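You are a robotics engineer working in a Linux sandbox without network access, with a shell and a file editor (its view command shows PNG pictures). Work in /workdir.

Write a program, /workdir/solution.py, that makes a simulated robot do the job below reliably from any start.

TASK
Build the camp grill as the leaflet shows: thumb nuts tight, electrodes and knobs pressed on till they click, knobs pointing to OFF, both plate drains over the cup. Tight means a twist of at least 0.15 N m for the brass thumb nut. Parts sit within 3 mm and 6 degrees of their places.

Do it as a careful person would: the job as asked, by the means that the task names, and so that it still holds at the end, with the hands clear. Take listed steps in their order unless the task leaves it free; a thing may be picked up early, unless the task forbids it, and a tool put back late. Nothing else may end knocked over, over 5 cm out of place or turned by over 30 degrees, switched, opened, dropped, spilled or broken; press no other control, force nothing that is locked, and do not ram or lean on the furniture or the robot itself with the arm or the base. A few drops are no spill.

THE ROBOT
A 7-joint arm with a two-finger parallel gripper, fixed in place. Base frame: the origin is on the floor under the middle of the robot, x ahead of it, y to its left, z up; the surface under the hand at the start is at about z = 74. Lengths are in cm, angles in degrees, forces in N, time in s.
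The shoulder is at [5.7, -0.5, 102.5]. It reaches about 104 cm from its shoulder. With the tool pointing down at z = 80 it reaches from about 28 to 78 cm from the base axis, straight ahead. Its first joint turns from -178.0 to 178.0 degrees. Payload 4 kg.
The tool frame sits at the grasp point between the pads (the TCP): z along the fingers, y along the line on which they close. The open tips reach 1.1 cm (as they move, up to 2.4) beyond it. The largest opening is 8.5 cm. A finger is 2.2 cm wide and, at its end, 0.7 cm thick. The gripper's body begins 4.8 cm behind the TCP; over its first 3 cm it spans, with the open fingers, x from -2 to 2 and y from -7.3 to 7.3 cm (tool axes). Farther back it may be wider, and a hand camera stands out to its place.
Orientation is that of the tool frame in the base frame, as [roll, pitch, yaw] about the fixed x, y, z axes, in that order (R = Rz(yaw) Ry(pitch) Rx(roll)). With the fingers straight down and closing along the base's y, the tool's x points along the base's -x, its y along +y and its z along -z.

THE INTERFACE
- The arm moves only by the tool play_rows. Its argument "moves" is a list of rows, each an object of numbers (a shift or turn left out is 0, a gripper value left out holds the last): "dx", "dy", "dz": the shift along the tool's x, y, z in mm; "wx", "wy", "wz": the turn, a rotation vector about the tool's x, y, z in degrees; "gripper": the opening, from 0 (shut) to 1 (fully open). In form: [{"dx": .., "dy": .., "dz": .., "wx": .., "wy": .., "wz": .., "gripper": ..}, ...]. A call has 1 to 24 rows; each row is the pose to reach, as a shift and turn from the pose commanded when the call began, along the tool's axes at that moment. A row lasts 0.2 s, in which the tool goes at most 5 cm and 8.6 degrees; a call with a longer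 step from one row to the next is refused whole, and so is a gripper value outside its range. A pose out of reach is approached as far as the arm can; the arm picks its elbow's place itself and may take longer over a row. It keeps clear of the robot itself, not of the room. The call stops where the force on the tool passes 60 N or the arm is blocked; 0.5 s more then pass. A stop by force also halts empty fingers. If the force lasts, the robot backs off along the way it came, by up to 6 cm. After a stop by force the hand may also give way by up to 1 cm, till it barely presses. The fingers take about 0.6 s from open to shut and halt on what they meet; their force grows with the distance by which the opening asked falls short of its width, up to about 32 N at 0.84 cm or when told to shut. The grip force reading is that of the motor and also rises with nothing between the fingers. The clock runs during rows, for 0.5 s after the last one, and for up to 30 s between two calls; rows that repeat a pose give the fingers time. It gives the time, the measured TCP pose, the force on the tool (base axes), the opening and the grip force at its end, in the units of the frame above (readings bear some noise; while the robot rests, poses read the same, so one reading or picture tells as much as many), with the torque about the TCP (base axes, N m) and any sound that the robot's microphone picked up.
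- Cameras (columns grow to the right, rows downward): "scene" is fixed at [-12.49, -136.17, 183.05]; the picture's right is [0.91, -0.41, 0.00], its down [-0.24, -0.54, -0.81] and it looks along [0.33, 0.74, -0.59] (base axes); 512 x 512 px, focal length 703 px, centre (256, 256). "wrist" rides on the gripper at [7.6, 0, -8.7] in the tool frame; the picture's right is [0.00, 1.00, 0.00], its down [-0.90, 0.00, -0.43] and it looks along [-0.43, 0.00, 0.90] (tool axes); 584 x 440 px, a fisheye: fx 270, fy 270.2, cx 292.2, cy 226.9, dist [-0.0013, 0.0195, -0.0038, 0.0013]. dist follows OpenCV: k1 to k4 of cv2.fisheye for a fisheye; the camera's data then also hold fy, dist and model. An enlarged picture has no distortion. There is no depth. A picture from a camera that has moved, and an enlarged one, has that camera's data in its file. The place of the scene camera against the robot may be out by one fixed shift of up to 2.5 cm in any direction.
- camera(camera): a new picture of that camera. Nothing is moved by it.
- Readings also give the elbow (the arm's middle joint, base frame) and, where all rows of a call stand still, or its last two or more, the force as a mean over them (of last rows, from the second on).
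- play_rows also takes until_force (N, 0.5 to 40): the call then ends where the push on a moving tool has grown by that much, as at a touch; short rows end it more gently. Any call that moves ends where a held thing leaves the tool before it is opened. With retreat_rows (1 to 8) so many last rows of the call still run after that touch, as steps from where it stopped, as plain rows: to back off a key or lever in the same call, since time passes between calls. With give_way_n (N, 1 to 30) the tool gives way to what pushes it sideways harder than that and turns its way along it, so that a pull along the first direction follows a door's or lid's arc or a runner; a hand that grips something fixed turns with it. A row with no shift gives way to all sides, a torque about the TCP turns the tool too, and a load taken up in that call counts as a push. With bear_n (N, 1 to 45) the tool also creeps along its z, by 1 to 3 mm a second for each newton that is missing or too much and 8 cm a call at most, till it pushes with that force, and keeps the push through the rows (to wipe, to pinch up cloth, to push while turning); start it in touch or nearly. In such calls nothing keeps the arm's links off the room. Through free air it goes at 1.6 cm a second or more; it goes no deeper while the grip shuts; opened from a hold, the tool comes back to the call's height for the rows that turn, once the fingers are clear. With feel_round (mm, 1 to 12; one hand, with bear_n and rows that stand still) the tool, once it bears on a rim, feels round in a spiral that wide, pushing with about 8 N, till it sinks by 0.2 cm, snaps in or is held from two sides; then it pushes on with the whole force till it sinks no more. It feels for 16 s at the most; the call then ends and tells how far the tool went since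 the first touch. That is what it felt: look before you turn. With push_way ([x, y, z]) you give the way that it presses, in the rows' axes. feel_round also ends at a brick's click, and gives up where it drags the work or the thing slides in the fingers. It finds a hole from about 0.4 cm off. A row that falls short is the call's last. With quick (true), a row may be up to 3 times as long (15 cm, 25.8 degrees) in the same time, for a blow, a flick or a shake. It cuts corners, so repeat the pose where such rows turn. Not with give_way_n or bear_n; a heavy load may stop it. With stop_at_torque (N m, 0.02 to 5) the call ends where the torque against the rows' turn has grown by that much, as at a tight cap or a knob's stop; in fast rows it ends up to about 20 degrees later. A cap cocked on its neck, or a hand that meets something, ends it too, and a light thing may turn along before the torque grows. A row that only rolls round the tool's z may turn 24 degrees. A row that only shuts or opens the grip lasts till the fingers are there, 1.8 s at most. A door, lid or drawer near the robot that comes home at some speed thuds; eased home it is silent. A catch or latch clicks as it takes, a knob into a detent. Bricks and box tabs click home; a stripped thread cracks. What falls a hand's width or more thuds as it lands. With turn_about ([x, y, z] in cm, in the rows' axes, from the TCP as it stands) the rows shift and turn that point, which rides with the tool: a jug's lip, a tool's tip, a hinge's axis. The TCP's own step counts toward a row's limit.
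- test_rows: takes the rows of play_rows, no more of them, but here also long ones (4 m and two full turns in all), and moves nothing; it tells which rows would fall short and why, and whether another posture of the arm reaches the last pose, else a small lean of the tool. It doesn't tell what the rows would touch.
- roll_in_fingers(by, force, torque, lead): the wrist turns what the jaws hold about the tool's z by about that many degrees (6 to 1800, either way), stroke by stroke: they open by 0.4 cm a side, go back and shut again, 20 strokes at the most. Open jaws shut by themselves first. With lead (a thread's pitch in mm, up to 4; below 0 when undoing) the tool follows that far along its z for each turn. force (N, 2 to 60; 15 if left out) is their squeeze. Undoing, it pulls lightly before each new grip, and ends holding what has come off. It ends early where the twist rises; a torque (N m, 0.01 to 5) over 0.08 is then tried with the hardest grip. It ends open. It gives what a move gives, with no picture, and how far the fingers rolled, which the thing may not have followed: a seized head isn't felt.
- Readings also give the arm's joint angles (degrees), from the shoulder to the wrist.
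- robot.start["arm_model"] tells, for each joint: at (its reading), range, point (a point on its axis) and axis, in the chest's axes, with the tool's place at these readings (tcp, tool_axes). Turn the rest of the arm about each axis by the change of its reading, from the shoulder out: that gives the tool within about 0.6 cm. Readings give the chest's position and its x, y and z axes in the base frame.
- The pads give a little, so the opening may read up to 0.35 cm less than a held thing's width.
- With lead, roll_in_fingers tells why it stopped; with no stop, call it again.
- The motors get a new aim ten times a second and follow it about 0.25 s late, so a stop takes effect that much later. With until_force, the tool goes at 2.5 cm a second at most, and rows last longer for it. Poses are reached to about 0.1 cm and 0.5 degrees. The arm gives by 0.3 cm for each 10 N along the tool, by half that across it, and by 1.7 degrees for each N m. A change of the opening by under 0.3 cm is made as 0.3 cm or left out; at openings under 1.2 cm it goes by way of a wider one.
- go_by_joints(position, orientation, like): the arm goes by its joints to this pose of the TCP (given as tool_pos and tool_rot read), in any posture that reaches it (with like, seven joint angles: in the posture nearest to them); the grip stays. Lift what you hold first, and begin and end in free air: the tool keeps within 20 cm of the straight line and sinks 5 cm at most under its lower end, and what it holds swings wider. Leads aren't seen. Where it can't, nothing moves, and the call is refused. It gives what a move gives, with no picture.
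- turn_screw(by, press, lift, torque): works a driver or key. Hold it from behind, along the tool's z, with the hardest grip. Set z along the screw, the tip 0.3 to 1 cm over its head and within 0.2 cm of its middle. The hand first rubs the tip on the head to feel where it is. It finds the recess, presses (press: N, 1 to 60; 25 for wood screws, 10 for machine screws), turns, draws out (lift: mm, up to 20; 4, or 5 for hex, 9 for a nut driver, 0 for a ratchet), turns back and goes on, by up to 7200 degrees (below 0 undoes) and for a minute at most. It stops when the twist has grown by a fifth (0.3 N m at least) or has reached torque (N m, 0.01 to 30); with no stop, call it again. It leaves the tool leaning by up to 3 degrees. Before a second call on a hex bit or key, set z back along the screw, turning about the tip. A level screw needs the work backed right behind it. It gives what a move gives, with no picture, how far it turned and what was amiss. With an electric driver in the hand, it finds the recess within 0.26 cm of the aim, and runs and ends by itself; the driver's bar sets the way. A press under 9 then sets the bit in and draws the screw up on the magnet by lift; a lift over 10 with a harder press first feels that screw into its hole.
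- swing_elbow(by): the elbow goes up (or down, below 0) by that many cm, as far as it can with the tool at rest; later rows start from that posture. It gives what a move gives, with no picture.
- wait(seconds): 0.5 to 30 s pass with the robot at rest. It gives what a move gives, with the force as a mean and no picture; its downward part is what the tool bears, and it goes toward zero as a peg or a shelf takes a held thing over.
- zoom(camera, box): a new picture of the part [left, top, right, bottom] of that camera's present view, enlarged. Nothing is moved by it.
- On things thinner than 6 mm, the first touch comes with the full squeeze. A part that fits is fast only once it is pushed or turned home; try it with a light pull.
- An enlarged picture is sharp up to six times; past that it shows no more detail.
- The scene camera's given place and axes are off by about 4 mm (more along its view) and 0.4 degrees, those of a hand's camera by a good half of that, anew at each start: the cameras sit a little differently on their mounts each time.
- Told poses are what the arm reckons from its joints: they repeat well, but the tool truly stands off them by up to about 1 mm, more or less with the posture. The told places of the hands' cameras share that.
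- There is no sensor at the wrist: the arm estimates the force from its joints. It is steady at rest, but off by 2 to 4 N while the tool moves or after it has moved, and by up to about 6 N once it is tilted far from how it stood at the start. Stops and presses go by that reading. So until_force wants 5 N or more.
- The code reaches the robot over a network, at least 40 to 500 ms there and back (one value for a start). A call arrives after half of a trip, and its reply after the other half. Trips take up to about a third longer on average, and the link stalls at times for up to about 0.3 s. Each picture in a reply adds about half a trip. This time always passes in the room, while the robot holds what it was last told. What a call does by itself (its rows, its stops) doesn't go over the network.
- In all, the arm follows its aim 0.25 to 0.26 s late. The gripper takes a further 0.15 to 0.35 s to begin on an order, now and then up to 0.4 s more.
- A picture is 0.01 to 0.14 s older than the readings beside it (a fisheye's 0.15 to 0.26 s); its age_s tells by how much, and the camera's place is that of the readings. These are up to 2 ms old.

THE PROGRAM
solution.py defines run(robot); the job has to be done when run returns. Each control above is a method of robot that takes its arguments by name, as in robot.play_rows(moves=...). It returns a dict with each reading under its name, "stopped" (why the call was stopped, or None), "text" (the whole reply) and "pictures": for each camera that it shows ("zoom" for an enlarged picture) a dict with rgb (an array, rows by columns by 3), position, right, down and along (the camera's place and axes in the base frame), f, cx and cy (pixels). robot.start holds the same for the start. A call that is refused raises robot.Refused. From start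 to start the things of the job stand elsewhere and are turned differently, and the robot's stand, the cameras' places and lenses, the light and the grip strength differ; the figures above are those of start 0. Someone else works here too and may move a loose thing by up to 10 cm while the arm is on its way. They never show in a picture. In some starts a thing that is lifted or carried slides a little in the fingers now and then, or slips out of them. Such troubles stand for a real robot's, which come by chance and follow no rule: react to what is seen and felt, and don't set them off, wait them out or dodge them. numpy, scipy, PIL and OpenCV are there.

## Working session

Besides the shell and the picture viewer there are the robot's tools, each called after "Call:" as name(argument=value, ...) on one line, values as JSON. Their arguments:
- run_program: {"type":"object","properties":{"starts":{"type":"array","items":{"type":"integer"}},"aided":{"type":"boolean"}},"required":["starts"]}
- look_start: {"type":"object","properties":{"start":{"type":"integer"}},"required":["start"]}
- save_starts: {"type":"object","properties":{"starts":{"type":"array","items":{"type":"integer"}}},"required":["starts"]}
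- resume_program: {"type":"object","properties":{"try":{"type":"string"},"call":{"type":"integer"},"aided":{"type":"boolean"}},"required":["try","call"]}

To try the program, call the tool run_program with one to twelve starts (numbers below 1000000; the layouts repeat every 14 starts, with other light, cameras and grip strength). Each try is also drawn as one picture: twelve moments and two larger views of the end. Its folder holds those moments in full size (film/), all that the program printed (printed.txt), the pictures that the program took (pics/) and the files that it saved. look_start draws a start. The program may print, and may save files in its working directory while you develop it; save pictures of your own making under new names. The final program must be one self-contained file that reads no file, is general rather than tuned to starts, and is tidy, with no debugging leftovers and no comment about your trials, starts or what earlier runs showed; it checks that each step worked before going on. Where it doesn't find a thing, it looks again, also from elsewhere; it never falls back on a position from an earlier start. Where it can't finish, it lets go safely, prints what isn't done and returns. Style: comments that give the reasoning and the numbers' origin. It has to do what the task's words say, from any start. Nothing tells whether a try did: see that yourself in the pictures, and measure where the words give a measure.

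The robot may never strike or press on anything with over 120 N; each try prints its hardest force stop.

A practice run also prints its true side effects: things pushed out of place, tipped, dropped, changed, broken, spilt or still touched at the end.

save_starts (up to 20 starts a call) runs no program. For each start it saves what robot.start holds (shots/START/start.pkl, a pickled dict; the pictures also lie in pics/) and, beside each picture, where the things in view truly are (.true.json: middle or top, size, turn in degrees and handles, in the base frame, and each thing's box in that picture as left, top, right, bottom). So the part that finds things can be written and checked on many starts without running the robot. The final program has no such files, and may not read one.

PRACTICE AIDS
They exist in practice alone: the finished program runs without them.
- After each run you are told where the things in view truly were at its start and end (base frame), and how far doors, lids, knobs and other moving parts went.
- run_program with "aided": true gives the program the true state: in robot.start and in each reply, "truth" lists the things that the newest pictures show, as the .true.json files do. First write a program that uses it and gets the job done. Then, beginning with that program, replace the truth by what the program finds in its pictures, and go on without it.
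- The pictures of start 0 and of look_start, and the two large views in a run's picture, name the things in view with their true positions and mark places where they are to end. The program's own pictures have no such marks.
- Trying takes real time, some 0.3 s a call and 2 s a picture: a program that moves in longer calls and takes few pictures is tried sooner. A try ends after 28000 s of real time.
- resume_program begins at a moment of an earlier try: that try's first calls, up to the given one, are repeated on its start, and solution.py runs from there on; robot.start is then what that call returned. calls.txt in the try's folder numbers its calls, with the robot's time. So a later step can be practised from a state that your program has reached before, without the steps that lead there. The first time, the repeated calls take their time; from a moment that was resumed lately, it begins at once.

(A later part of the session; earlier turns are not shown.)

```bash
cd /workdir && sed -n 254,436p src/i_job.py
```

```text
        elif thing.kind in PEGS:
            freedom = np.r_[freedom, [(0, 0, 0.2, 0, 0, 0)]]
        fits = [self.locate(thing, T, pictures, freedom) for T in starts]
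        # A plate's outline is nearly the same both ways round, so its drain lip has to decide.
        signs = [signs_shown(Thing(thing.kind, T), coloured(pictures, world.wood)) if 'plate' in thing.kind else 1 for T, _ in fits]
        T, shown = fits[np.argmax(np.multiply(signs, [shown for _, shown in fits]))]
        log('fits', [shown for _, shown in fits], signs)
        log('inspect', thing.kind, (T - thing.pose)[:3, 3], rotvec(T @ inv(thing.pose)), shown)
        # A thing that has been found again in the same place is there, however faint its edges.
        if shown < (0.22 if world.doubt(thing) else 0.35):
            world.misses.append(thing.middle)
            raise Trouble(f'the {thing.kind} is not where it was')
        thing.pose = T
        # A full cradle hardly shows from afar; but a burner that lies high tells where it is, but for which of two notches.
        if thing.kind == 'burner' and 1.2 < thing.middle[2] - world.level < 1.8:
            world.things = [other for other in world.things if other.kind != 'cradle']
            cradle = Thing('cradle', flat_pose(*T[:2, 3], world.level, heading(T[:3, 0])))
            fits = [self.locate(cradle, cradle.pose @ flat_pose(x, -1.66, 0), pictures, on_table(0.15, 0.5)) for x in (-2.5, 2.5)]
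            log('cradle', [(T[:2, 3], shown) for T, shown in fits])
            cradle.pose = max(fits, key=lambda x: x[1])[0]
            world.things.append(cradle)

    def sight(self, base, local, picture):
        """Measures the box or the block round a place on it, with the arm as it stands now; returns where that place is."""
        place = base.pose @ local
        spreads = (0.15, 0.15, 0.05, 0, 0, 0.15 if base.kind == 'box' else 1.5), (0.7, 0.7, 0.05, 0, 0, 2.5)
        narrow, wide = (np.diag(x)[[0, 1, 2, 5]] for x in spreads)
        # With so many parallel edges, even a wrong fit may reach 0.55.
        T, shown = self.locate_widening(self.world.assembly(base), base.pose, [picture], [narrow, wide], place[:3, 3], 0.65)
        log('sight', (T @ local - place)[:3, 3], rotvec(inv(base.pose) @ T)[2], shown)
        if shown < 0.22:
            self.world.misses.append(base.middle)
            raise Trouble(f'the {base.kind} is not where it was')
        if not near(T @ local, place, 0.3, 1):  # more than the arm's own errors: it has been pushed
            self.world.shift(base, T)
        # The parts have some play in the box, so the last word is with its own edges.
        return self.locate(base, T, [picture], 0.5 * narrow, place[:3, 3])[0] @ local


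# ---------------------------------------------------------------- the job

# For each part: how far over its place it first meets the box, and the most by which it may stand proud once it is in.
# Nuts rest on their thread, and electrodes and knobs on their catch; each limit lies half way to the lowest wrong landing.
# A guard that has entered its clips may be askew in the fingers, and rights itself once it is let go.
SEATING = {'burner': (1.6, 0.35), 'nut': (1.2, 0.95), 'electrode': (1.3, 0.6), 'tent': (0.6, 0.3), 'knob': (1.4, 0.85), 'cup': (2.1, 0.6),
           'flat plate': (0.8, 0.4), 'ribbed plate': (0.8, 0.4), 'back guard': (2.0, 1.6), 'side guard': (2.0, 1.6)}
# The fits have about 1 mm of play a side, so aims 1.2 mm apart cannot all miss.
NUDGES = [(0, 0)] * 2 + [tuple(r * towards(a)[:2]) for r, turns in ((0.12, (90, 270, 0, 180)), (0.22, range(45, 405, 45))) for a in turns]
PEGS = ('nut', 'electrode', 'knob')
PITCH = 0.08  # of the studs' M5 thread
TRIES = 10
# How far a part may be turned in the fingers about the tool's axes (degrees): the pads fix two of the turns of most.
TWIST = {'burner': (1, 3, 0.7), 'nut': (1, 3, 6), 'flat plate': (4, 2, 0.5), 'ribbed plate': (4, 2, 0.5),
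         'back guard': (0.2, 0.7, 0.3), 'side guard': (0.2, 0.7, 0.3)}


class Job(Scout):
    def __init__(self, robot):
        super().__init__(robot)
        self.move = None  # the move under way
        self.target = None  # the part that it is for
        self.homes = {}  # where those of the wooden stands stood that have been moved
        self.sag = 0.0

    # ---- taking

    def close_on(self, thing, grasp, aside=np.zeros(3)):
        """Comes down round a thing, or else to one side of it and then in, and grips it."""
        arm, T = self.arm, thing.pose @ grasp.pose
        self.travel(self.hover(shifted(T, aside), FULL_OPENING, HOVER - aside[2]), grasp.gap)
        # A heavy plate needs the whole height of its wall in the grip: there the pads go on till they touch.
        deeper, way = 0.5 * ('plate' in thing.kind), unit(-aside) if aside.any() else -EZ
        short = arm.touch(shifted(T, aside)) if aside.any() else 0
        if short < 0.3:
            short = arm.touch(shifted(T, deeper * way)) - deeper
        log('down', short, (arm.pose - T)[:3, 3])
        if short > 0.3:
            raise Trouble(f'the fingers met something on their way to the {thing.kind}')
        missed_by = (inv(arm.pose) @ T)[:3, 3] * (1, 0, 1)
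        arm.grip(0)
        log('width', arm.width, arm.reply['gripper_force'])
        if abs(arm.width - grasp.width) > min(0.2 + 0.1 * grasp.width, 0.45, 0.7 * grasp.width if arm.width < grasp.width else 1):
            self.world.misses += [thing.middle] * (arm.width < 0.1)
            raise Trouble(f'the fingers missed the {thing.kind}')
        arm.holding, self.held, self.in_hand, self.sag = arm.width, thing, shifted(inv(grasp.pose), missed_by), 0.0

    def take(self, thing, goal):
        """Picks a thing up for the first move toward its goal."""
        seen_from = None
        for _ in range(3):
            moves = plan(self.world, self.model, thing, goal)[1]
            if not moves:
                raise Trouble(f'the hand cannot get at the {thing.kind}')
            self.move, thing.pose = moves[0], moves[0].start
            T = thing.pose @ self.move.grasp.pose
            if seen_from is not None and near(T, seen_from, 2, 20):
                break
            log('take', thing.kind, [GRASPS[thing.kind].index(m.grasp) for m in moves], self.model.polar(T), '->', self.model.polar(self.move.end @ self.move.grasp.pose))
            self.travel(self.hover(T, FULL_OPENING), FULL_OPENING)
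            seen_from = T
            self.inspect(thing)
        self.close_on(thing, self.move.grasp)

    def draw(self, thing, path, opening, share):
        """Presses on a thing and draws it along, by about a share of the hand's way; then sees where it has got to."""
        arm = self.arm
        self.world.strokes.append((thing.middle, (path[-1] - path[0])[:3, 3]))
        self.travel(self.hover(path[0], opening, 4), opening)
        arm.touch(shifted(path[0], -EZ), 6, 0.3)
        start = arm.pose
        arm.drag(path)
        log('drawn', opening, self.model.polar(path[0]), (path[-1] - path[0])[:3, 3], rotvec(path[-1] @ inv(path[0])), 'got', (arm.pose - start)[:3, 3], rotvec(arm.pose @ inv(start)), brief(arm))
        thing.pose, thing.mishaps = between(thing.pose, arm.pose @ inv(start) @ thing.pose, share), thing.mishaps + 1
        by = (arm.pose - start)[:3, 3] * (1, 1, 0)
        far = np.linalg.norm(by)
        self.rise(4)
        pictures = self.examine(thing, 1.5 + (1.05 - share) * far)
        # The wooden stands are light, so one that the thing lay on or against may have gone some of the way with it.
        for stand in self.world.loose(STANDS):
            if np.linalg.norm(stand.middle - thing.middle) < stand.shape.radius + thing.shape.radius + far:
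                starts = [shifted(stand.pose, t * by) @ flat_pose(0, 0, 0, turn)
                          for t in np.linspace(0, 1, int(far / 3) + 2) for turn in (0, -22, 22)]
                T, shown = max((self.locate(stand, T, pictures, on_table(1.0, 8)) for T in starts), key=lambda x: x[1])
                log('stand', stand.kind, (T - stand.pose)[:2, 3], rotvec(T @ inv(stand.pose))[2], shown)
                if shown > 0.45 and not near(T, stand.pose, 0.4, 3):
                    self.homes.setdefault(stand.kind, stand.pose)
                    self.world.shift(stand, T)

    def take_fallen(self, thing, goal):
        """Picks up a part that may lie any way; one that the hand cannot get round is first drawn into the open."""
        world = self.world
        self.examine(thing)
        for _ in range(9 if thing.kind in GUARDS else 4):
            moves = plan(world, self.model, thing, goal)[1] or righting(world, self.model, thing)
            if moves:
                self.move, thing.pose = moves[0], moves[0].start
                T = thing.pose @ self.move.grasp.pose
                log('take fallen', thing.kind, type(self.move.grasp).__name__, self.move.grasp.width, self.model.polar(T), '->', self.model.polar(self.move.end @ self.move.grasp.pose), 'tilt', angle(self.move.end[:3, 2], EZ))
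                return self.close_on(thing, self.move.grasp, -RUN_UP * T[:3, 2])
            towing = thing.kind in GUARDS and Towing(world, self.model, thing, goal)
            path = towing and towing.stretch()
            if path:
                self.draw(thing, path, FULL_OPENING, 1.0)
            else:
                self.draw(thing, shove(world, self.model, thing, towing), 0.0, 0.5)
        raise Trouble(f'the hand cannot get at the {thing.kind}')

    def lift(self):
        """Lifts the held part clear; returns False if it does not give to a light pull."""
        heavy = 'plate' in self.held.kind  # a plate weighs 5 N
        start = self.arm.aim
        if self.arm.touch(shifted(start, 1.5 * EZ), 14 if heavy else 8, 0.4) > 0.6:
            self.arm.touch(start)
            return False
        self.rise(1.5)
        if heavy:
            self.weigh_up(self.arm.look(self.held_points()))
            self.rise(0)
        return True

    # ---- bringing

    def held_points(self):
        return apply(self.arm.pose @ self.in_hand, self.held.shape.corners)

    def weigh_up(self, picture, deeper=0.015):
        """Measures how the held part sits in the fingers: it may have slid along the pads, or turned between them."""
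        thing, arm = self.held, self.arm
        pinch = np.array([0, 0, tip(arm.holding) - 0.8])
        if 'plate' in thing.kind:
            # A plate sags till its wall, 1.55 cm of which is in the grip, has wedged the pads apart.
            sag = np.degrees(max(0, arm.width - arm.holding) / 1.45)
            side = np.sign(apply(self.in_hand, thing.shape.middle)[1])
            self.in_hand, self.sag = turned(self.in_hand, rot(EX, side * (sag - self.sag)), pinch), sag
        # One picture tells depth only by size, to about 1 mm; the height at which the part was taken is better known.
        twist, lean = np.array(TWIST.get(thing.kind, (1, 3, 0.7))), np.hypot(*(self.move.start @ self.move.grasp.pose)[:2, 2])
        spreads = [0.2, 0.04, deeper + 0.1 * lean, *twist], [0.6, 0.08, 0.4, *3 * twist]
        T, shown = self.locate_widening(thing, arm.pose @ self.in_hand, [picture], [in_axes(arm.pose, np.diag(x)) for x in spreads],
                                        apply(arm.pose, pinch), 0.75 if thing.kind in GUARDS else 0.45)
        log('in hand', apply(inv(arm.pose) @ T @ inv(self.in_hand), pinch) - pinch, rotvec(inv(arm.pose) @ T @ inv(self.in_hand)), shown, self.sag)
        if shown > 0.25:
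            self.in_hand = inv(arm.pose) @ T
```

```bash
cd /workdir && sed -n 680,720p src/i_job.py; cat src/z_run.py; cat probe_part.py
```

```text
            self.target, doubt = None, world.doubt(world.box)
            try:
                return action(*arguments)
            except self.mishaps:
                log('TROUBLE', sys.exc_info()[1], brief(self.arm))
                if not tries_left:
                    raise
                self.attempt(self.free_hand)
                if self.target:
                    self.target.fallen, self.target.mishaps = True, self.target.mishaps + 1
                if world.doubt(world.box) > doubt:
                    self.attempt(self.find_box)

    def fill_one(self, places):
        """Fits a part to one of these places, and strikes that off."""
        world = self.world
        pairs = pair_up(world, self.model, places)
        # A guard can only be drawn out straight up, so a rack beyond that reach is slid nearer.
        if any(cost >= 99 and thing in world.racked() for cost, thing, _ in pairs) and not any(thing.fallen for _, thing, _ in pairs):
            rack = world.all('rack')[0]
            self.slide(rack, nearer_place(world, self.model, rack, world.racked()))
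            pairs = pair_up(world, self.model, places)

        def rank(pair):
            # A fallen part may be in the way. Else the easiest goes first and makes room for its neighbour; but only the first plate
            # has both side walls free, and the long guard and then the far one are best carried while no other is up in between.
            cost, thing, i = pair
            far = np.linalg.norm((world.box.pose @ places[i][1] - thing.pose)[:2, 3])
            order = -far if thing.kind in GUARDS else -cost if 'plate' in thing.kind else cost
            return not thing.fallen, cost >= 99, thing.kind != 'back guard', order

        _, self.target, i = min(pairs, key=rank)
        self.fit_part(self.target, places[i][1])
        del places[i]


def run(robot):
    job, open_places = Job(robot), {step: list(places) for step, places in STEPS.items()}
    try:
        job.survey()
        for step, places in open_places.items():
            while places:
                job.persist(dict(places), job.fill_one, places)
            print('Done:', step)
        for kind in job.homes:
            job.persist((), job.put_back, kind)
        job.rise(12)
        print('The grill is built.')
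    except Exception as trouble:  # whatever it is, the hand has to be made safe
        print(f'Stopped, as {trouble}. Not done:', '; '.join(step for step, places in open_places.items() if places) or 'stands put back')
        if job.world:
            job.attempt(job.free_hand)


# ---- dev harness
import pickle, traceback, time
class Proxy:
    def __init__(s,r): s.r=r; s.n=0; s.start=r.start; s.Refused=r.Refused; s.truth=[]
    def __getattr__(s,k):
        f=getattr(s.r,k)
        def g(**a):
            s.n+=1; r=f(**a); s.truth=r.get('truth') or s.truth
            if k not in('zoom','camera'): open('replies.txt','a').write(f"[{s.n}] {k} {len(a.get('moves',()))} { {x:y for x,y in a.items() if x not in ('moves','position','like','orientation')} } {line(r)}\n")
            return r
        return g
P=None
def fmt(x):
    if isinstance(x,(float,np.floating)): return f'{x:.2f}'
    if isinstance(x,(tuple,list,np.ndarray)): return '('+' '.join(fmt(y) for y in x)+')'
    return str(x)
def log(*a):
    t=f'[{P.n}] '+' '.join(map(fmt,a)); open('log.txt','a').write(t+'\n')
    if a[0]=='TROUBLE' and 'practice' not in t: print(t[:80],flush=True)
def line(r):
    extra=[l[:110].replace('the force on the tool changed by as much as was asked; the commanded pose now lies on the row','F') for l in r['text'].split('\n') if not l.split(':')[0] in ('clock','tool_pos','tool_rot','ft_force','ft_torque','grip_width','gripper_force','joint angles','elbow','chest position','chest axes','mean force') and not l.startswith('joints allow')]
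    return ' '.join(map(fmt,(r['clock'],r['tool_pos'],r['tool_rot'],'F',r['ft_force'],'T',r['ft_torque'],'w',r['grip_width'],'J',np.round(r['joint angles']).astype(int),extra)))
def brief(arm):
    r=arm.reply; return ' '.join(map(fmt,('t',r['clock'],'z',r['tool_pos'][2],'F',r['ft_force'],'Tz',r['ft_torque'][2],'w',r['grip_width'],'heard'*('heard' in r['text']),'S'*bool(r['stopped']))))
_fit=fit; LAST={}; INSIDE=[]
def fit(shape,T,pictures,*a,**k):
    r=_fit(shape,T,pictures,*a,**k)
    if len(pictures)<3 and not INSIDE and all(p.dist is None for p in pictures):
        name=[n for n,s in SHAPES.items() if s is shape]
        for p in pictures:
            LAST[P.n]=LAST.get(P.n,0)+1
            if LAST[P.n]>8: continue
            im=(255*(p.rgb/255.)**.7).astype(np.uint8)[...,::-1].copy(); e=Edges(shape,r[0],p,0,5000,k.get('keep'))
            for (u,v),s in zip(e.pixels,e.support()): cv2.circle(im,(int(u*16),int(v*16)),12,(0,255,0) if s>.4 else (255,0,255),-1,cv2.LINE_AA,4)
            cv2.imwrite(f'o{P.n:04d}_{LAST[P.n]}_{(name+["x"])[0].replace(" ","")}.jpg',im)
    return r
_locate=Scout.locate
def locate(self,thing,T,pictures,freedom,pivot=None,*a,**k):
    r=_locate(self,thing,T,pictures,freedom,pivot,*a,**k)
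    names={id(s):n for n,s in SHAPES.items()}
    pickle.dump((P.n,thing.kind,T,freedom,pivot,r,self.arm.pose,self.arm.width,[(p.told,p.mount,[(names.get(id(s)),B,g) for s,B,g in p.blockers]) for p in pictures]),open('fits.pkl','ab'))
    return r
Scout.locate=locate
import sys,os,re
START=int(re.findall(r'start(\d+)',os.getcwd())[-1]); RNG=np.random.default_rng(START); ARMED=[False]
_search=search
def search(kind,pictures,world,middle,span,*a):
    t0=time.process_time(); f=_search(kind,pictures,world,middle,span,*a); ims=[]
    for p in pictures:
        im=(255*(p.rgb/255.)**.7).astype(np.uint8)[...,::-1].copy()
        if f:
            e=Edges(SHAPES[kind],f[0][1].pose,p,0,5000)
            for (u,v),s in zip(e.pixels,e.support()): cv2.circle(im,(int(u*16),int(v*16)),12,(0,255,0) if s>.4 else (255,0,255),-1,cv2.LINE_AA,4)
        ims.append(cv2.resize(im,None,fx=440/im.shape[0],fy=440/im.shape[0]))
    im=np.concatenate(ims,1); cv2.putText(im,f"{P.n} {kind} {f[0][0] if f else 0:.2f}",(5,25),0,.8,(0,255,255),2); cv2.imwrite(f's{P.n:04d}_{"wide" if span>2 else "close"}.jpg',im)
    pickle.dump((P.n,kind,middle,span,a,[(t.kind,t.pose,t.placed) for t in world.things],world.level,world.wood,world.table,world.bare,world.plain,
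        [dict(jpg=cv2.imencode('.jpg',p.rgb,[1,97])[1],told=p.told,mount=p.mount,focal=p.focal,centre=p.centre,hand=p.blockers[0][1]) for p in pictures],[(s,t.pose) for s,t in f],P.truth),open('searches.pkl','ab'))
    tr=[(np.round(t['centre'],1),t.get('tilt')) for t in P.truth if kind.split()[0] in t['name'] and np.linalg.norm(np.subtract(t['centre'],middle)[:2])<span+8]
    log('  truth',tr,'cpu',time.process_time()-t0)
    return f
_follow=Arm.follow
def follow(self,path,speed=1.0,opening=None,strict=True):
    if ARMED[0] and speed==0.5 and self.holding:
        ARMED[0]=False; k=int(RNG.integers(1,len(path)-1)); _follow(self,path[:k+1],speed)
        w=self.width; self.holding=0.0; b=path[min(k+3,len(path)-1)]; a=self.aim
        self.play([between(a,b,t) for t in (.25,.5,.75,1)],w+0.8); self.grip(0)
        log('DROP',k,len(path),self.pose[:3,3]); raise Trouble('practice drop')
    _follow(self,path,speed,opening,strict)
Arm.follow=follow
_sits=Job.sits
def sits(self,thing,local):
    r=_sits(self,thing,local); box=[t for t in P.truth if 'fire box' in t['name']]
    if box:
        B=flat_pose(*box[0]['centre'],box[0]['yaw'])
        log('  TRUE',[(t['name'][:4],apply(inv(B),t['centre'])[:2],t['tilt']) for t in P.truth if thing.kind.split()[0] in t['name'] and np.linalg.norm(t['centre']-thing.middle)<3],'meant',(inv(self.world.box.pose)@self.move.end)[:3,1:3].T)
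    return r
Job.sits=sits
_run=run; ALL=list(STEPS)
def tolerant(robot,chance):
    job=Job(robot); job.survey()
    for step,places in STEPS.items():
        places=list(places); digit=str(2+ALL.index(step))
        while places:
            ARMED[0]=digit in chance; log('==',step,len(places))
            try: job.persist(dict(places),job.fill_one,places)
            except (Trouble,robot.Refused) as e:
                print('GAVE UP',step,e); log('GAVE UP',step,str(e)); job.attempt(job.free_hand); break
            except Exception:
                traceback.print_exc(); log('CRASH',traceback.format_exc()); job.attempt(job.free_hand); break
    for kind in job.homes: job.persist((),job.put_back,kind)
    for kind in ('cradle','block') if 'P' in chance else ():
        s=job.world.all(kind)[0]; home=s.pose; relief=job.world.relief(s)
        away=[shifted(home,5*towards(a))@flat_pose(0,0,0,t) for a in range(0,360,30) for t in (25,-25,0)]
        away=[T for T in away if fits_in(relief,kind,T) and job.world.on_table(apply(T,s.shape.corners),-1).all()]
        for T in away[:1]+[home]:
            job.homes[kind]=T; log('PUT',kind,(T-s.pose)[:2,3]); job.persist((),job.put_back,kind); log('  ended',(T-s.pose)[:2,3],rotvec(T@inv(s.pose))[2])
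    job.rise(12)
def run(robot):
    global P,TRIES
    globals()['print']=lambda *a,**k: None if a[0]=='Done:' else __import__('builtins').print(*a,**k)
    P=Proxy(robot); t0=time.time(); only,chance=CFG.get(START,CFG.get('*',((),'')))
    for i,k in list(enumerate(STEPS)):
        if only and str(i+2) not in only: del STEPS[k]
    if only: TRIES=4
    try: tolerant(P,chance) if only else _run(P)
    except Exception: traceback.print_exc()
    print('calls',P.n,'real',round(time.time()-t0),'cpu',round(time.process_time()))
```

```bash
cd /workdir && cat src/a_geometry.py
```

```text
"""Builds the camp grill from its kit, in the leaflet's order.

The hand's camera surveys the table and is calibrated on the fire box. Each part is found by its colours, and its pose by fitting
a model of its edges to enlarged pictures. Before it goes in, the part in the fingers and its place are measured in one picture;
touch, the click of a catch, the nut's resistance and a last look tell that it is home. A part that slips or is moved is looked
for, turned the right way up if need be, and taken again.

Lengths are in cm, angles in degrees and forces in N; poses are 4 x 4 matrices in the robot's base frame.
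"""
import collections
import functools
import itertools

import cv2
import numpy as np
from scipy.sparse import csr_matrix
from scipy.sparse.csgraph import dijkstra
from scipy.spatial import ConvexHull
from scipy.spatial.transform import Rotation

EX, EY, EZ = np.eye(3)


# ---------------------------------------------------------------- poses (4 x 4 matrices, cm and degrees)

def unit(v):
    v = np.asarray(v, float)
    return v / np.linalg.norm(v, axis=-1, keepdims=True).clip(1e-12)


def rot(axis, degrees):
    return cv2.Rodrigues(unit(axis) * np.radians(degrees))[0]


def rotvec(R):
    return Rotation.from_matrix(R[:3, :3]).as_rotvec(degrees=True)


def pose(R=None, p=(0, 0, 0)):
    T = np.eye(4)
    if R is not None:
        T[:3, :3] = R
    T[:3, 3] = p
    return T


def flat_pose(x, y, z, yaw=0.0):
    return pose(rot(EZ, yaw), (x, y, z))


def inv(T):
    return pose(T[:3, :3].T, -T[:3, :3].T @ T[:3, 3])


def apply(T, points):
    return np.asarray(points, float) @ T[:3, :3].T + T[:3, 3]


def shifted(T, by):
    return pose(T[:3, :3], T[:3, 3] + by)


def turned(T, R, about):
    return pose(R @ T[:3, :3], about + R @ (T[:3, 3] - about))


def between(A, B, share):
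    turn = Rotation.from_rotvec(share * rotvec(inv(A) @ B), degrees=True).as_matrix()
    return pose(A[:3, :3] @ turn, A[:3, 3] + share * (B - A)[:3, 3])


def near(A, B, cm, degrees):
    return np.linalg.norm((A - B)[:3, 3]) < cm and np.linalg.norm(rotvec(inv(A) @ B)) < degrees


def heading(v):
    return float(np.degrees(np.arctan2(v[1], v[0])))


def towards(degrees):
    return np.array([np.cos(np.radians(degrees)), np.sin(np.radians(degrees)), 0.0])


def wrap(degrees, period=360.0):
    return (degrees + period / 2) % period - period / 2


def angle(a, b):
    return float(np.degrees(np.arccos(np.clip(unit(a) @ unit(b), -1, 1))))


def align(a, b):
    """The smallest rotation that takes direction a to direction b."""
    axis = np.cross(a, b)
    return rot(axis, angle(a, b)) if np.linalg.norm(axis) > 1e-9 else np.eye(3)


def upright(T):
    return pose(align(T[:3, 2], EZ) @ T[:3, :3], T[:3, 3])


def hand_down(camera_heading):
    """Tool axes with the fingers straight down and the camera on the side of this heading."""
    x = towards(camera_heading)
    return np.c_[x, np.cross(-EZ, x), -EZ]


# ---------------------------------------------------------------- shapes: unions of convex solids, with their edges

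class Solid:
    """A convex body lofted through rings of points; each edge keeps the normals of its two faces."""

    def __init__(self, rings, drawn=True):
        self.rings = rings = np.asarray(rings, float)
        self.corners, self.drawn = rings.reshape(-1, 3), drawn
        self.middle = self.corners.mean(0)
        self.radius = np.linalg.norm(self.corners - self.middle, axis=1).max()
        self.planes = np.unique(ConvexHull(self.corners).equations.round(4), axis=0)
        following = np.roll(rings, -1, axis=1)
        sides = unit(np.cross(following[1:] - rings[:-1], rings[1:] - following[:-1]))
        outward = rings[:-1] + following[:-1] - 2 * rings[:-1].mean(1, keepdims=True)
        sides *= np.sign((sides * outward).sum())
        cap = np.broadcast_to(unit(np.cross(rings[0] - rings[0].mean(0), following[0] - rings[0]).sum(0)), rings[:1].shape)
        cap = cap * np.sign(cap[0, 0] @ (rings[-1].mean(0) - rings[0].mean(0)))
        faces = np.concatenate([-cap, sides, cap])
        level = np.stack([rings, following, faces[:-1], faces[1:]], 2).reshape(-1, 4, 3)
        along = np.stack([rings[:-1], rings[1:], sides, np.roll(sides, 1, axis=1)], 2).reshape(-1, 4, 3)
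        self.edges = np.concatenate([level, along]) if drawn else np.zeros((0, 4, 3))


def prism(outline, low, high, axes=(0, 1, 2), drawn=True):
    """An outline in two of the axes, drawn out along the third."""
    rings = np.zeros((2, len(outline), 3))
    rings[:, :, axes[:2]] = outline
    rings[:, :, axes[2]] = [[low], [high]]
    return Solid(rings, drawn)


def block(x0, x1, y0, y1, z0, z1, drawn=True):
    return prism([(x0, y0), (x1, y0), (x1, y1), (x0, y1)], z0, z1, drawn=drawn)


def circle(x, y, z, r, count=24):
    a = np.arange(count) * 2 * np.pi / count
    return np.c_[x + r * np.cos(a), y + r * np.sin(a), np.full(count, z)]


def lathe(profile, x=0.0, y=0.0, along_y=False, count=24):
    """A convex profile of (radius, height) pairs turned about a z axis, or about the y axis."""
    rings = np.array([circle(x, y, z, r, count) for r, z in profile])
    return Solid(rings[:, :, [0, 2, 1]] if along_y else rings)


def mark(points, normal):
    """A closed line on a face, such as a hole's rim or a painted sign."""
    points = np.asarray(points, float)
    normal = np.broadcast_to(unit(normal), points.shape)
    return np.stack([points, np.roll(points, -1, axis=0), normal, normal], 1)


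class Shape:
    SHARP = np.cos(np.radians(28))  # flatter creases only show where they are the outline

    def __init__(self, solids, marks=(), spacing=0.3):
        self.solids, self.spacing = solids, spacing
        self.corners = np.concatenate([s.corners for s in solids])
        self.middle = (self.corners.min(0) + self.corners.max(0)) / 2
        self.radius = np.linalg.norm(self.corners - self.middle, axis=1).max()
        edges = np.concatenate([s.edges for s in solids] + list(marks))
        sharp = (edges[:, 2] * edges[:, 3]).sum(1) < self.SHARP
        sharp[len(edges) - sum(len(m) for m in marks):] = True
        length = np.linalg.norm(edges[:, 1] - edges[:, 0], axis=1)
        counts = np.maximum(1, np.round(length / spacing)).astype(int)
        index = np.repeat(np.arange(len(edges)), counts)
        part = np.concatenate([(np.arange(n) + 0.5) / n for n in counts])[:, None]
        edges = edges[index]
        self.points = edges[:, 0] * (1 - part) + edges[:, 1] * part
        self.tangents = unit(edges[:, 1] - edges[:, 0])
        self.normals = edges[:, 2:]
        self.sharp = sharp[index]
        self.weights = np.minimum(1.0, (length / counts / spacing)[index])

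    def facing(self, eye):
        """Indices of the edge points that show as a line from this eye point, were nothing in front of them."""
        front = np.einsum('nij,nj->ni', self.normals, unit(eye - self.points)) > 0
        return np.flatnonzero((front[:, 0] != front[:, 1]) | (self.sharp & front[:, 0]))

    def hides(self, points, eye, grow=-0.015):
        """Which points have a solid between them and the eye (each ray is clipped by the solid's planes)."""
        hidden = np.zeros(len(points), bool)
        rays = eye - points
        lengths = (rays * rays).sum(1)
        for solid in self.solids:
            to_middle = solid.middle - points
            nearest = ((to_middle * rays).sum(1) / lengths).clip(0, 1)
            miss = ((to_middle - nearest[:, None] * rays) ** 2).sum(1)
            test = np.flatnonzero((miss < (solid.radius + grow + 0.05) ** 2) & ~hidden)
            if len(test):
                height = points[test] @ solid.planes[:, :3].T + solid.planes[:, 3] - grow
                rate = rays[test] @ solid.planes[:, :3].T
                rate[np.abs(rate) < 1e-9] = 1e-9
                cross = -height / rate
                enter = np.where(rate < 0, cross, 0).max(1)
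                leave = np.where(rate > 0, cross, 1).min(1)
                hidden[test] = enter < leave
        return hidden

    def gap(self, points):
        """A lower bound of each point's distance from the shape; below 0 inside."""
        return np.min([(points @ s.planes[:, :3].T + s.planes[:, 3]).max(1) for s in self.solids], axis=0)


# ---------------------------------------------------------------- pictures

class Picture:
    """A picture with its camera model. `told` is the camera's pose as reported, `mount` the error of that pose."""

    def __init__(self, data, mount=None):
        self.rgb = data.get('rgb')
        u, _, vt = np.linalg.svd(np.array([data['right'], data['down'], data['along']], float).T)
        self.told = pose(u @ vt, data['position'])
        self.mount = np.eye(4) if mount is None else mount
        self.focal = np.array([data['f'], data.get('fy', data['f'])], float)
        self.centre = np.array([data['cx'], data['cy']], float) - 0.5
        self.dist = np.array(data['dist'], float) if data.get('model') == 'fisheye' else None
        self.blockers = []
        self._slopes = None

    @property
    def pose(self):
        return self.told @ self.mount

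    @property
    def eye(self):
        return self.pose[:3, 3]

    def _bent(self, t):
        return t * (1 + np.polyval(self.dist[::-1], t * t) * t * t)

    def pixel(self, points):
        q = apply(inv(self.pose), points)
        if self.dist is None:
            return self.centre + self.focal * q[..., :2] / q[..., 2:].clip(1e-3)
        r = np.linalg.norm(q[..., :2], axis=-1, keepdims=True) + 1e-9
        return self.centre + self.focal * q[..., :2] / r * self._bent(np.arctan2(r, q[..., 2:]).clip(0, 1.6))

    def ray(self, pixels):
        xy = (np.asarray(pixels, float) - self.centre) / self.focal
        r = np.linalg.norm(xy, axis=-1, keepdims=True) + 1e-9
        t = np.arctan(r) if self.dist is None else r
        for _ in range(0 if self.dist is None else 6):
            t = t * r / self._bent(t)
        return np.concatenate([np.sin(t) * xy / r, np.cos(t)], -1) @ self.pose[:3, :3].T

    def on_level(self, pixels, z):
        d = self.ray(pixels)
        return self.eye + d * (z - self.eye[2]) / d[..., 2:]

    def inside(self, pixels, margin=0):
        size = np.array(self.rgb.shape[1::-1])
        return ((pixels >= margin) & (pixels <= size - 1 - margin)).all(-1)

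    def blocked(self, points):
        """Which points are behind the things known to stand in this picture: the hand, a held part, the box."""
        hidden = np.zeros(len(points), bool)
        for shape, T, grow in self.blockers:
            hidden |= shape.hides(apply(inv(T), points), apply(inv(T), self.eye), grow)
        return hidden

    @property
    def slopes(self):
        """Colour gradients. The square root lifts edges on the dark parts; the unit is the picture's own grain."""
        if self._slopes is None:
            image = cv2.GaussianBlur(np.sqrt(self.rgb.astype(np.float32) + 6), (0, 0), 0.9)
            gx, gy = (cv2.Sobel(image, cv2.CV_32F, *order, scale=1 / 8) for order in ((1, 0), (0, 1)))
            grain = np.median(np.sqrt((gx * gx + gy * gy).sum(2))[::4, ::4]) + 0.02
            self._slopes = gx / grain, gy / grain
        return self._slopes


def sample(image, pixels):
    """Bilinear lookup at an array (rows, columns, 2) of pixel places."""
    pixels = pixels.astype(np.float32)
    return cv2.remap(image, pixels[..., 0], pixels[..., 1], cv2.INTER_LINEAR, borderMode=cv2.BORDER_REPLICATE)


# ---------------------------------------------------------------- fitting a shape's edges to pictures

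class Edges:
    """The visible edge points of a posed shape in one picture, and the picture's edges found across them."""
    PEAKS = 5

    def __init__(self, shape, T, picture, reach, most=700, keep=None):
        eye = apply(inv(T), picture.eye)
        index = shape.facing(eye)
        if keep is not None:
            index = index[keep(shape.points[index])]
        index = index[picture.inside(picture.pixel(apply(T, shape.points[index])), 4)]
        index = index[~shape.hides(shape.points[index], eye)]
        index = index[~picture.blocked(apply(T, shape.points[index]))]
        if len(index) > most:
            index = index[np.linspace(0, len(index) - 1, most).astype(int)]
        points = apply(T, shape.points[index])
        pixels = picture.pixel(points)
        # derivative[n, k]: how pixel n moves when its point moves along base axis k
        derivative = (picture.pixel(points[:, None] + 0.01 * np.eye(3)) - pixels[:, None]) / 0.01
        scale = np.linalg.norm(derivative, axis=(1, 2)) / np.sqrt(2)
        along = np.einsum('nk,nkc->nc', shape.tangents[index] @ T[:3, :3].T, derivative)
        self.weights = shape.weights[index] * np.minimum(1, 1.5 * np.linalg.norm(along, axis=1) / scale)
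        along = unit(along)
        self.across = along[:, ::-1] * [1, -1]
        self.index, self.points, self.pixels, self.picture = index, points, pixels, picture
        self.pull = np.einsum('nkc,nc->nk', derivative, self.across)
        self.scale = float(np.median(scale)) if len(index) else 1.0
        self.reach = int(np.clip(reach * self.scale, 5, 70))
        self.offsets = self.strengths = np.zeros((0, self.PEAKS))
        self.profile = np.zeros((len(index), 2 * self.reach + 1), np.float32)
        if len(index):
            self._find_peaks(along)

    def _find_peaks(self, along):
        steps = np.arange(-self.reach, self.reach + 1)
        line = self.pixels[:, None] + steps[:, None] * self.across[:, None]
        gx, gy = (sum(sample(g, line + k * along[:, None]) for k in (-2, 0, 2)) / 3 for g in self.picture.slopes)
        ax, ay = self.across[:, 0, None, None], self.across[:, 1, None, None]
        response = np.linalg.norm(gx * ax + gy * ay, axis=2)
        askew = np.linalg.norm(gx * ay - gy * ax, axis=2)
        value = np.maximum(0, response - 1.5 * askew) ** 2 * self.picture.inside(line)
        value = value / (value + 3.0 ** 2)  # an edge three times the grain counts half
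        left, mid, right = response[:, :-2], response[:, 1:-1], response[:, 2:]
        peaks = np.where((mid > left) & (mid >= right), value[:, 1:-1], 0)
        self.profile[:, 1:-1] = peaks
        best = np.argsort(-peaks * (1 - 0.5 * np.abs(steps[1:-1]) / self.reach), axis=1)[:, :self.PEAKS]
        fine = 0.5 * (left - right) / np.minimum(left - 2 * mid + right, -1e-6)
        self.offsets = steps[1:-1][best] + np.take_along_axis(fine, best, 1).clip(-0.5, 0.5)
        self.strengths = np.take_along_axis(peaks, best, 1)

    def motion(self, pivot):
        """Pixels across each edge for a shift (cm) and a turn (degrees) of the shape about the pivot."""
        return np.c_[self.pull, np.radians(np.cross(self.points - pivot, self.pull))]

    def support(self, width=1.5):
        """For each point, how well an edge of the picture lies on it (0 to 1)."""
        return (self.strengths * np.exp(-0.5 * (self.offsets / width) ** 2)).max(1, initial=0)


def best_guess(found, jacobians, spread, width, rng):
    """Random search, narrowed round by round, for the step that puts most model edges on picture edges."""
    tables = []
    for e in found:
        blur = max(1.0, width * e.scale)
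        kernel = np.exp(-0.5 * (np.arange(-int(2 * blur), int(2 * blur) + 1) / blur) ** 2)
        padded = np.pad(e.profile, ((0, 0), (len(kernel) // 2,) * 2))
        table = np.max([k * padded[:, i:i + e.profile.shape[1]] for i, k in enumerate(kernel)], axis=0)
        table[:, [0, -1]] = 0
        tables.append(table * e.weights[:, None])
    total = sum(e.weights.sum() for e in found)
    elite = np.zeros((1, len(spread)))
    for size in (1.0, 0.35, 0.15, 0.07):
        tries = np.r_[elite, elite[rng.integers(len(elite), size=1200)] + rng.normal(size=(1200, len(spread))) * spread * size]
        score = -0.004 * total * ((tries / spread) ** 2).sum(1)
        for e, J, table in zip(found, jacobians, tables):
            column = np.rint(tries @ J.T + e.reach).astype(int).clip(0, 2 * e.reach)
            score += table[np.arange(len(J)), column].sum(1)
        elite = tries[np.argsort(-score)[:25]]
    return elite[0]


def settle(found, jacobians, spread, step, so_far, widths=(3.0, 2.0, 1.5, 1.2, 1.2)):
    """Least squares with soft matches between model and picture edges; returns the step."""
    J = np.concatenate(jacobians)
    offsets, strengths, weights = (np.concatenate([getattr(e, k) for e in found]) for k in ('offsets', 'strengths', 'weights'))
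    for width in widths:
        match = strengths * np.exp(-0.5 * ((offsets - (J @ step)[:, None]) / width) ** 2)
        # Neighbouring points share their errors, so each counts as a tenth of a measurement good to 1 px.
        match *= (0.1 * weights / (match.sum(1) + 0.1))[:, None]
        information = J.T @ (J * match.sum(1)[:, None]) + np.diag(spread ** -2.0)
        step = np.linalg.solve(information, J.T @ (match * offsets).sum(1) - so_far / spread ** 2)
    return step


def moved(T, twist, pivot):
    return shifted(turned(T, Rotation.from_rotvec(twist[3:], degrees=True).as_matrix(), pivot), twist[:3])


def support(found):
    total = sum(e.weights.sum() for e in found)
    return float(sum(e.support() @ e.weights for e in found) / (total + 10))


def fit(shape, T, pictures, freedom, pivot=None, keep=None):
    """Moves a shape onto the pictures. Each row of freedom is a twist that it may be off by (one sigma).

    Returns the pose and the share of its visible edges that the pictures show.
    """
    freedom = np.asarray(freedom, float)
    pivot = apply(T, shape.middle) if pivot is None else pivot
    spread, so_far = np.ones(len(freedom)), np.zeros(len(freedom))
    slack = np.linalg.norm(freedom[:, :3], axis=1).max() + np.radians(np.linalg.norm(freedom[:, 3:], axis=1).max()) * shape.radius / 2
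    rng = np.random.default_rng(0)
    for size in (1.0, 0.4, 0, 0):
        found = [Edges(shape, T, p, max(0.15, 2.2 * slack * size), 350 if size else 900, keep) for p in pictures]
        found = [e for e in found if len(e.index)]
        if not found:
            return T, 0.0
        jacobians = [e.motion(pivot) @ freedom.T for e in found]
        step = best_guess(found, jacobians, spread * size, 0.1 * slack * size, rng) if size else 0 * spread
        step = settle(found, jacobians, spread, step, so_far)
        so_far = so_far + step
        T = moved(T, step @ freedom, pivot)
        pivot = pivot + (step @ freedom)[:3]
    return T, support([Edges(shape, T, p, 0, 900, keep) for p in pictures])


def on_table(shift, turn):
    """The freedom of a thing that rests on a level surface."""
    return np.diag([shift, shift, 0, 0, 0, turn])[[0, 1, 5]]
```

```bash
cd /workdir && cat src/c_arm.py | sed -n 60,173p; cat dev.py; ls runs/051_start120/pics | tail -60 | tr '\n' ' '; tail -70 runs/051_start120/calls.txt
```

```text
class Arm:
    """Moves between poses of the TCP, and pictures from the hand."""

    def __init__(self, robot):
        self.robot = robot
        self.model = Kinematics(robot.start)
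        self.mount = np.eye(4)  # the camera's error on its mount
        self.holding = 0.0  # the width of what is held
        self.clicked = False
        self.read(robot.start)
        self.lens = Picture(robot.start['pictures']['wrist'])
        self.camera = inv(self.pose) @ self.lens.told

    def read(self, reply, aim=None):
        self.reply = reply
        self.pose = pose(Rotation.from_euler('xyz', reply['tool_rot'], degrees=True).as_matrix(), reply['tool_pos'])
        self.width = reply['grip_width']
        self.clicked |= any(line.startswith('heard') and ('snap' in line or 'click' in line) for line in reply['text'].splitlines())
        # Rows count from the pose last commanded, which differs from the one read while something pushes on the hand.
        self.aim = self.pose if aim is None else aim

    def play(self, poses, opening=None, **options):
        moves = []
        for T in poses:
            step = inv(self.aim) @ T
            moves.append(dict(zip(('dx', 'dy', 'dz', 'wx', 'wy', 'wz'), np.r_[10 * step[:3, 3], rotvec(step)].round(4).tolist())))
            if opening is not None:
                moves[-1]['gripper'] = float(np.clip(opening / FULL_OPENING, 0, 1))
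        reply = self.robot.play_rows(moves=moves, **options)
        self.read(reply, None if reply['stopped'] or 'out of reach' in reply['text'] or 'bear_n' in options else poses[-1])
        if self.holding and ('left the tool' in reply['text'] or self.width < 0.4 * self.holding):
            self.holding = 0.0
            raise Trouble('it slipped out of the fingers')
        return reply

    def follow(self, path, speed=1.0, opening=None, strict=True):
        """Goes through free air along finely spaced poses, gathering and losing speed over three rows."""
        # A row may be 5 cm and 8.6 degrees long; a tenth is kept in hand for the arm's own errors.
        rows = np.cumsum([0] + [max(np.linalg.norm((b - a)[:3, 3]) / 4.5, np.linalg.norm(rotvec(inv(a) @ b)) / 7.6) / speed + 1e-6
                                for a, b in zip(path, path[1:])])
        cuts = np.linspace(0, rows[-1], int(rows[-1] // 17) + 2)
        for start, end in zip(cuts, cuts[1:]):
            count = next(n for n in range(1, 99) if sum(min(1, (i + 1) / 3, (n - i) / 3) for i in range(n)) >= end - start)
            steps = np.cumsum([min(1, (i + 1) / 3, (count - i) / 3) for i in range(count)])
            places = np.interp(start + steps / steps[-1] * (end - start), rows, np.arange(len(path)))
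            poses = [between(path[int(x)], path[min(int(x) + 1, len(path) - 1)], x % 1) for x in places]
            reply = self.play(poses + poses[-1:] * int(end == rows[-1]), opening)
            if reply['stopped'] or (strict and 'out of reach' in reply['text']):
                raise Trouble(f"the arm was stopped on its way: {reply['stopped'] or 'out of reach'}")
        # The joints stick and slip by some 0.4 mm about the command, anew in each move, so only a share of a small error lasts.
        self.aim = between(self.aim, self.pose, 0.4 if near(self.aim, self.pose, 0.25, 1) else 1)

    def go(self, T, speed=1.0, strict=True):
        self.follow([between(self.aim, T, t) for t in np.linspace(0, 1, 25)], speed, strict=strict)

    def push(self, T, force, pace):
        """Goes straight on, by `pace` cm a row, till the push has grown by `force`."""
        start = self.aim
        count = int(np.clip(max(np.linalg.norm((T - start)[:3, 3]) / pace, np.linalg.norm(rotvec(inv(start) @ T)) / 6) + 1, 1, 23))
        stopped = self.play([between(start, T, (i + 1) / count) for i in range(count)], until_force=force)['stopped']
        if stopped:  # the command then lies on the line, as far along as the tool got
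            way = (T - start)[:3, 3]
            self.aim = between(start, T, (self.pose - start)[:3, 3] @ way / (way @ way + 1e-4))
        return stopped

    def touch(self, T, force=6.0, pace=0.45):
        """Goes straight on till something is in the way; returns by how many cm it fell short.

        The force reading wanders by 4 N, so a stop counts only if a second push gets no further.
        """
        way, short = unit((T - self.pose)[:3, 3]), np.inf
        while True:
            stopped = self.push(T, force, pace)
            before, short = short, float((T - self.pose)[:3, 3] @ way)
            if not stopped or short < 0.12 or before - short < 0.12:
                return short
            pace = min(pace, 0.2)

    def drag(self, path):
        """Bears down with 7 N and draws the hand along a level path; sideways it gives way well before the box would slide, at 15 N."""
        path, places = [shifted(T, (self.aim - path[0])[:3, 3]) for T in path], np.linspace(0, len(path) - 1.001, 21)
        self.play(path[:1] * 2 + [between(*path[int(x):int(x) + 2], x % 1) for x in places],
                  bear_n=7, give_way_n=9, push_way=(-self.aim[2, :3]).tolist())

    def grip(self, opening):
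        self.holding = 0.0
        self.play([self.aim], opening)

    def raise_elbow(self):
        """The arm lets its elbow drift sideways as the hand rolls; upright, it has the reach that was planned for."""
        if abs(self.reply['joint angles'][2]) > 25:
            self.read(self.robot.swing_elbow(by=30))

    def reset(self, T):
        """Goes to a pose by the joints, which brings the elbow back into the upright plane."""
        self.read(self.robot.go_by_joints(position=T[:3, 3].tolist(), like=self.model.joints(T).tolist(),
                                          orientation=Rotation.from_matrix(T[:3, :3]).as_euler('xyz', degrees=True).tolist()))

    def look(self, points=None):
        """A wrist picture, enlarged round these points if there are any."""
        if points is None:
            data = self.robot.camera(camera='wrist')['pictures']['wrist']
        else:
            self.lens.told, self.lens.mount = self.pose @ self.camera, self.mount
            pixels, size = self.lens.pixel(points), np.array(self.lens.rgb.shape[1::-1])
            low, high = (np.clip(x, 0.12 * size, 0.88 * size) for x in (pixels.min(0), pixels.max(0)))
            half = np.maximum((high - low) / 2 + 6, size / 12)  # more than six times shows no more detail
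            box = np.r_[np.maximum((low + high) / 2 - half, 0), np.minimum((low + high) / 2 + half, size)]
            data = self.robot.zoom(camera='wrist', box=box.tolist())['pictures']['zoom']
        picture = Picture(data, self.mount)
        # The camera's told place has an error of its own that does not turn with the hand; taken from the TCP's, it has none but the mount's.
        picture.told[:3, 3] = apply(self.pose, self.camera[:3, 3])
        picture.blockers = [(hand_shape(round(self.width, 1)), self.pose, 0.08)]
        return picture
import json, sys, os, glob, pickle
sys.path.insert(0,'/workdir/src')
for _f in sorted(glob.glob('/workdir/src/[a-y]_*.py')): exec(compile(open(_f).read(),_f,'exec'))
np.set_printoptions(precision=3,suppress=True,linewidth=170)
def load(path,mount=None):
    path=path[:-4] if path.endswith('.png') else path
    p=json.load(open(path+'.json')); p['rgb']=cv2.imread(path+'.png')[...,::-1].copy(); return Picture(p,mount)
def zooms(run,mount=None): return {int(f.split('/')[-1].split('_')[0]):load(f,mount) for f in sorted(glob.glob(f'/workdir/runs/{run}/pics/*zoom.png'))}
def overlay(pic,items,k=1,gamma=1.0,keep=None):
    im=(255*(pic.rgb/255.)**gamma).astype(np.uint8)[...,::-1].copy()
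    if k!=1: im=cv2.resize(im,None,fx=k,fy=k,interpolation=cv2.INTER_CUBIC)
    for shape,T in items:
        e=Edges(shape,T,pic,0,5000,keep)
        for (u,v),s in zip(e.pixels,e.support()):
            cv2.circle(im,(int(((u+.5)*k-.5)*16),int(((v+.5)*k-.5)*16)),12,(0,255,0) if s>.4 else (255,0,255),-1,cv2.LINE_AA,4)
    return im
def tile(ims,cols,out,size=None):
    if size: ims=[cv2.resize(i,None,fx=size/max(i.shape[:2]),fy=size/max(i.shape[:2]),interpolation=cv2.INTER_AREA) for i in ims]
    h=max(i.shape[0] for i in ims); w=max(i.shape[1] for i in ims)
    W=np.zeros((h*((len(ims)+cols-1)//cols),w*cols,3),np.uint8)
    for i,im in enumerate(ims): W[i//cols*h:i//cols*h+im.shape[0],i%cols*w:i%cols*w+im.shape[1]]=im
    cv2.imwrite(out,W)
def fit_params(build,params,T,pics,free,freedom,cal=None,rounds=6,reach=0.35,sig=0.2,verbose=True,pic_slack=0.0):
    """params dict; free names; freedom rows for the pose; cal: sigma vector(6) for the mount or None"""
    params=dict(params); freedom=np.asarray(freedom,float).reshape(-1,6); mount=pics[0].mount.copy()
    n=len(free); m=len(freedom); c=0 if cal is None else 6
    spread=np.r_[np.full(n,sig),np.ones(m),cal if c else []]; so_far=np.zeros(len(spread))
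    for it in range(rounds):
        S=build(params); D=[(build({**params,k:params[k]+0.01},S.counts).points-S.points)/0.01 for k in free]
        pivot=apply(T,S.middle)
        found=[Edges(S,T,p,reach,1500) for p in pics]; found=[e for e in found if len(e.index)]
        Js=[]
        for e in found:
            J=[np.array([((d[e.index]@T[:3,:3].T)*e.pull).sum(1) for d in D]).reshape(n,len(e.index)).T, e.motion(pivot)@freedom.T]
            if c:
                C=e.picture.pose; M=-e.motion(C[:3,3]); J.append(np.c_[M[:,:3]@C[:3,:3],M[:,3:]@C[:3,:3]])
            Js.append(np.concatenate(J,1))
        w=max(1.3,reach*found[0].scale*0.6*0.6**it)
        step,cov=settle(found,Js,spread,0*spread,so_far*0.3,(w,w,w*.8,w*.8,max(1.2,w*.7)))
        so_far+=step
        for k,s in zip(free,step): params[k]+=s
        T=moved(T,step[n:n+m]@freedom,pivot)
        if c:
            mount=mount@moved(np.eye(4),step[-6:],np.zeros(3))
            for p in pics: p.mount=mount
        if verbose: print(it,round(w,1),round(support(found),3),end=' | ')
    sd=np.sqrt(np.diag(cov))
    if verbose:
        print(); print(', '.join(f'{k}={params[k]:.3f}({s:.3f})' for k,s in zip(free,sd)))
        print('pose',T[:3,3],heading(T[:3,0]),rotvec(T),'mount',mount[:3,3],rotvec(mount))
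    return params,T,mount
def rec(L):
    f=glob.glob(f'/workdir/runs/0[01][09]_start{L+14}/rec.pkl')[0]
    R,start=pickle.load(open(f,'rb')); return R,start
def survey(L):
    R,start=rec(L); pics=[]
    for r in R:
        if r[0]=='survey':
            p=Picture(r[1]); p.blockers=[(hand_shape(8.5),r[2],.15)]; pics.append(p)
    return pics,start
581_zoom.json 581_zoom.png 583_zoom.json 583_zoom.png 590_zoom.json 590_zoom.png 592_zoom.json 592_zoom.png 594_zoom.json 594_zoom.png 602_zoom.json 602_zoom.png 604_zoom.json 604_zoom.png 606_zoom.json 606_zoom.png 619_zoom.json 619_zoom.png 626_zoom.json 626_zoom.png 629_zoom.json 629_zoom.png 631_zoom.json 631_zoom.png 633_zoom.json 633_zoom.png 643_zoom.json 643_zoom.png 650_zoom.json 650_zoom.png 657_zoom.json 657_zoom.png 659_zoom.json 659_zoom.png 661_zoom.json 661_zoom.png 663_zoom.json 663_zoom.png 672_zoom.json 672_zoom.png 679_zoom.json 679_zoom.png 681_zoom.json 681_zoom.png 683_zoom.json 683_zoom.png 685_zoom.json 685_zoom.png 693_zoom.json 693_zoom.png 699_zoom.json 699_zoom.png 706_zoom.json 706_zoom.png 712_zoom.json 712_zoom.png 719_zoom.json 719_zoom.png 721_zoom.json 721_zoom.png 593 1372.7 s play_rows
594 1376.0 s play_rows
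595 1377.2 s play_rows
596 1378.5 s play_rows
597 1380.8 s play_rows
598 1383.2 s play_rows
599 1383.3 s zoom
600 1385.2 s play_rows
601 1385.4 s zoom
602 1388.1 s play_rows
603 1388.3 s zoom
604 1390.1 s play_rows
605 1390.3 s zoom
606 1392.3 s play_rows
607 1396.2 s play_rows
608 1397.7 s play_rows
609 1399.2 s play_rows
610 1401.9 s play_rows
611 1404.9 s play_rows
612 1407.4 s play_rows
613 1407.5 s zoom
614 1410.6 s play_rows
615 1414.1 s play_rows
616 1415.5 s play_rows
617 1416.8 s play_rows
618 1419.1 s play_rows
619 1421.2 s play_rows
620 1421.4 s zoom
621 1423.3 s play_rows
622 1423.5 s zoom
623 1428.3 s play_rows
624 1428.5 s zoom
625 1430.3 s play_rows
626 1430.5 s zoom
627 1432.5 s play_rows
628 1436.4 s play_rows
629 1437.9 s play_rows
630 1439.4 s play_rows
631 1441.4 s play_rows
632 1445.5 s play_rows
633 1447.8 s play_rows
634 1448.0 s zoom
635 1450.7 s play_rows
636 1453.6 s play_rows
637 1455.0 s play_rows
638 1456.9 s play_rows
639 1458.8 s play_rows
640 1459.0 s zoom
641 1461.6 s play_rows
642 1464.6 s play_rows
643 1466.1 s play_rows
644 1468.0 s play_rows
645 1469.9 s play_rows
646 1470.1 s zoom
647 1472.7 s play_rows
648 1475.5 s play_rows
649 1476.9 s play_rows
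650 1478.8 s play_rows
651 1480.7 s play_rows
652 1480.9 s zoom
653 1483.7 s play_rows
654 1487.5 s play_rows
655 1488.9 s play_rows
656 1490.2 s play_rows
657 1492.5 s play_rows
658 1494.4 s play_rows
659 1494.6 s zoom
660 1496.5 s play_rows
661 1496.7 s zoom
662 1500.2 s play_rows
```

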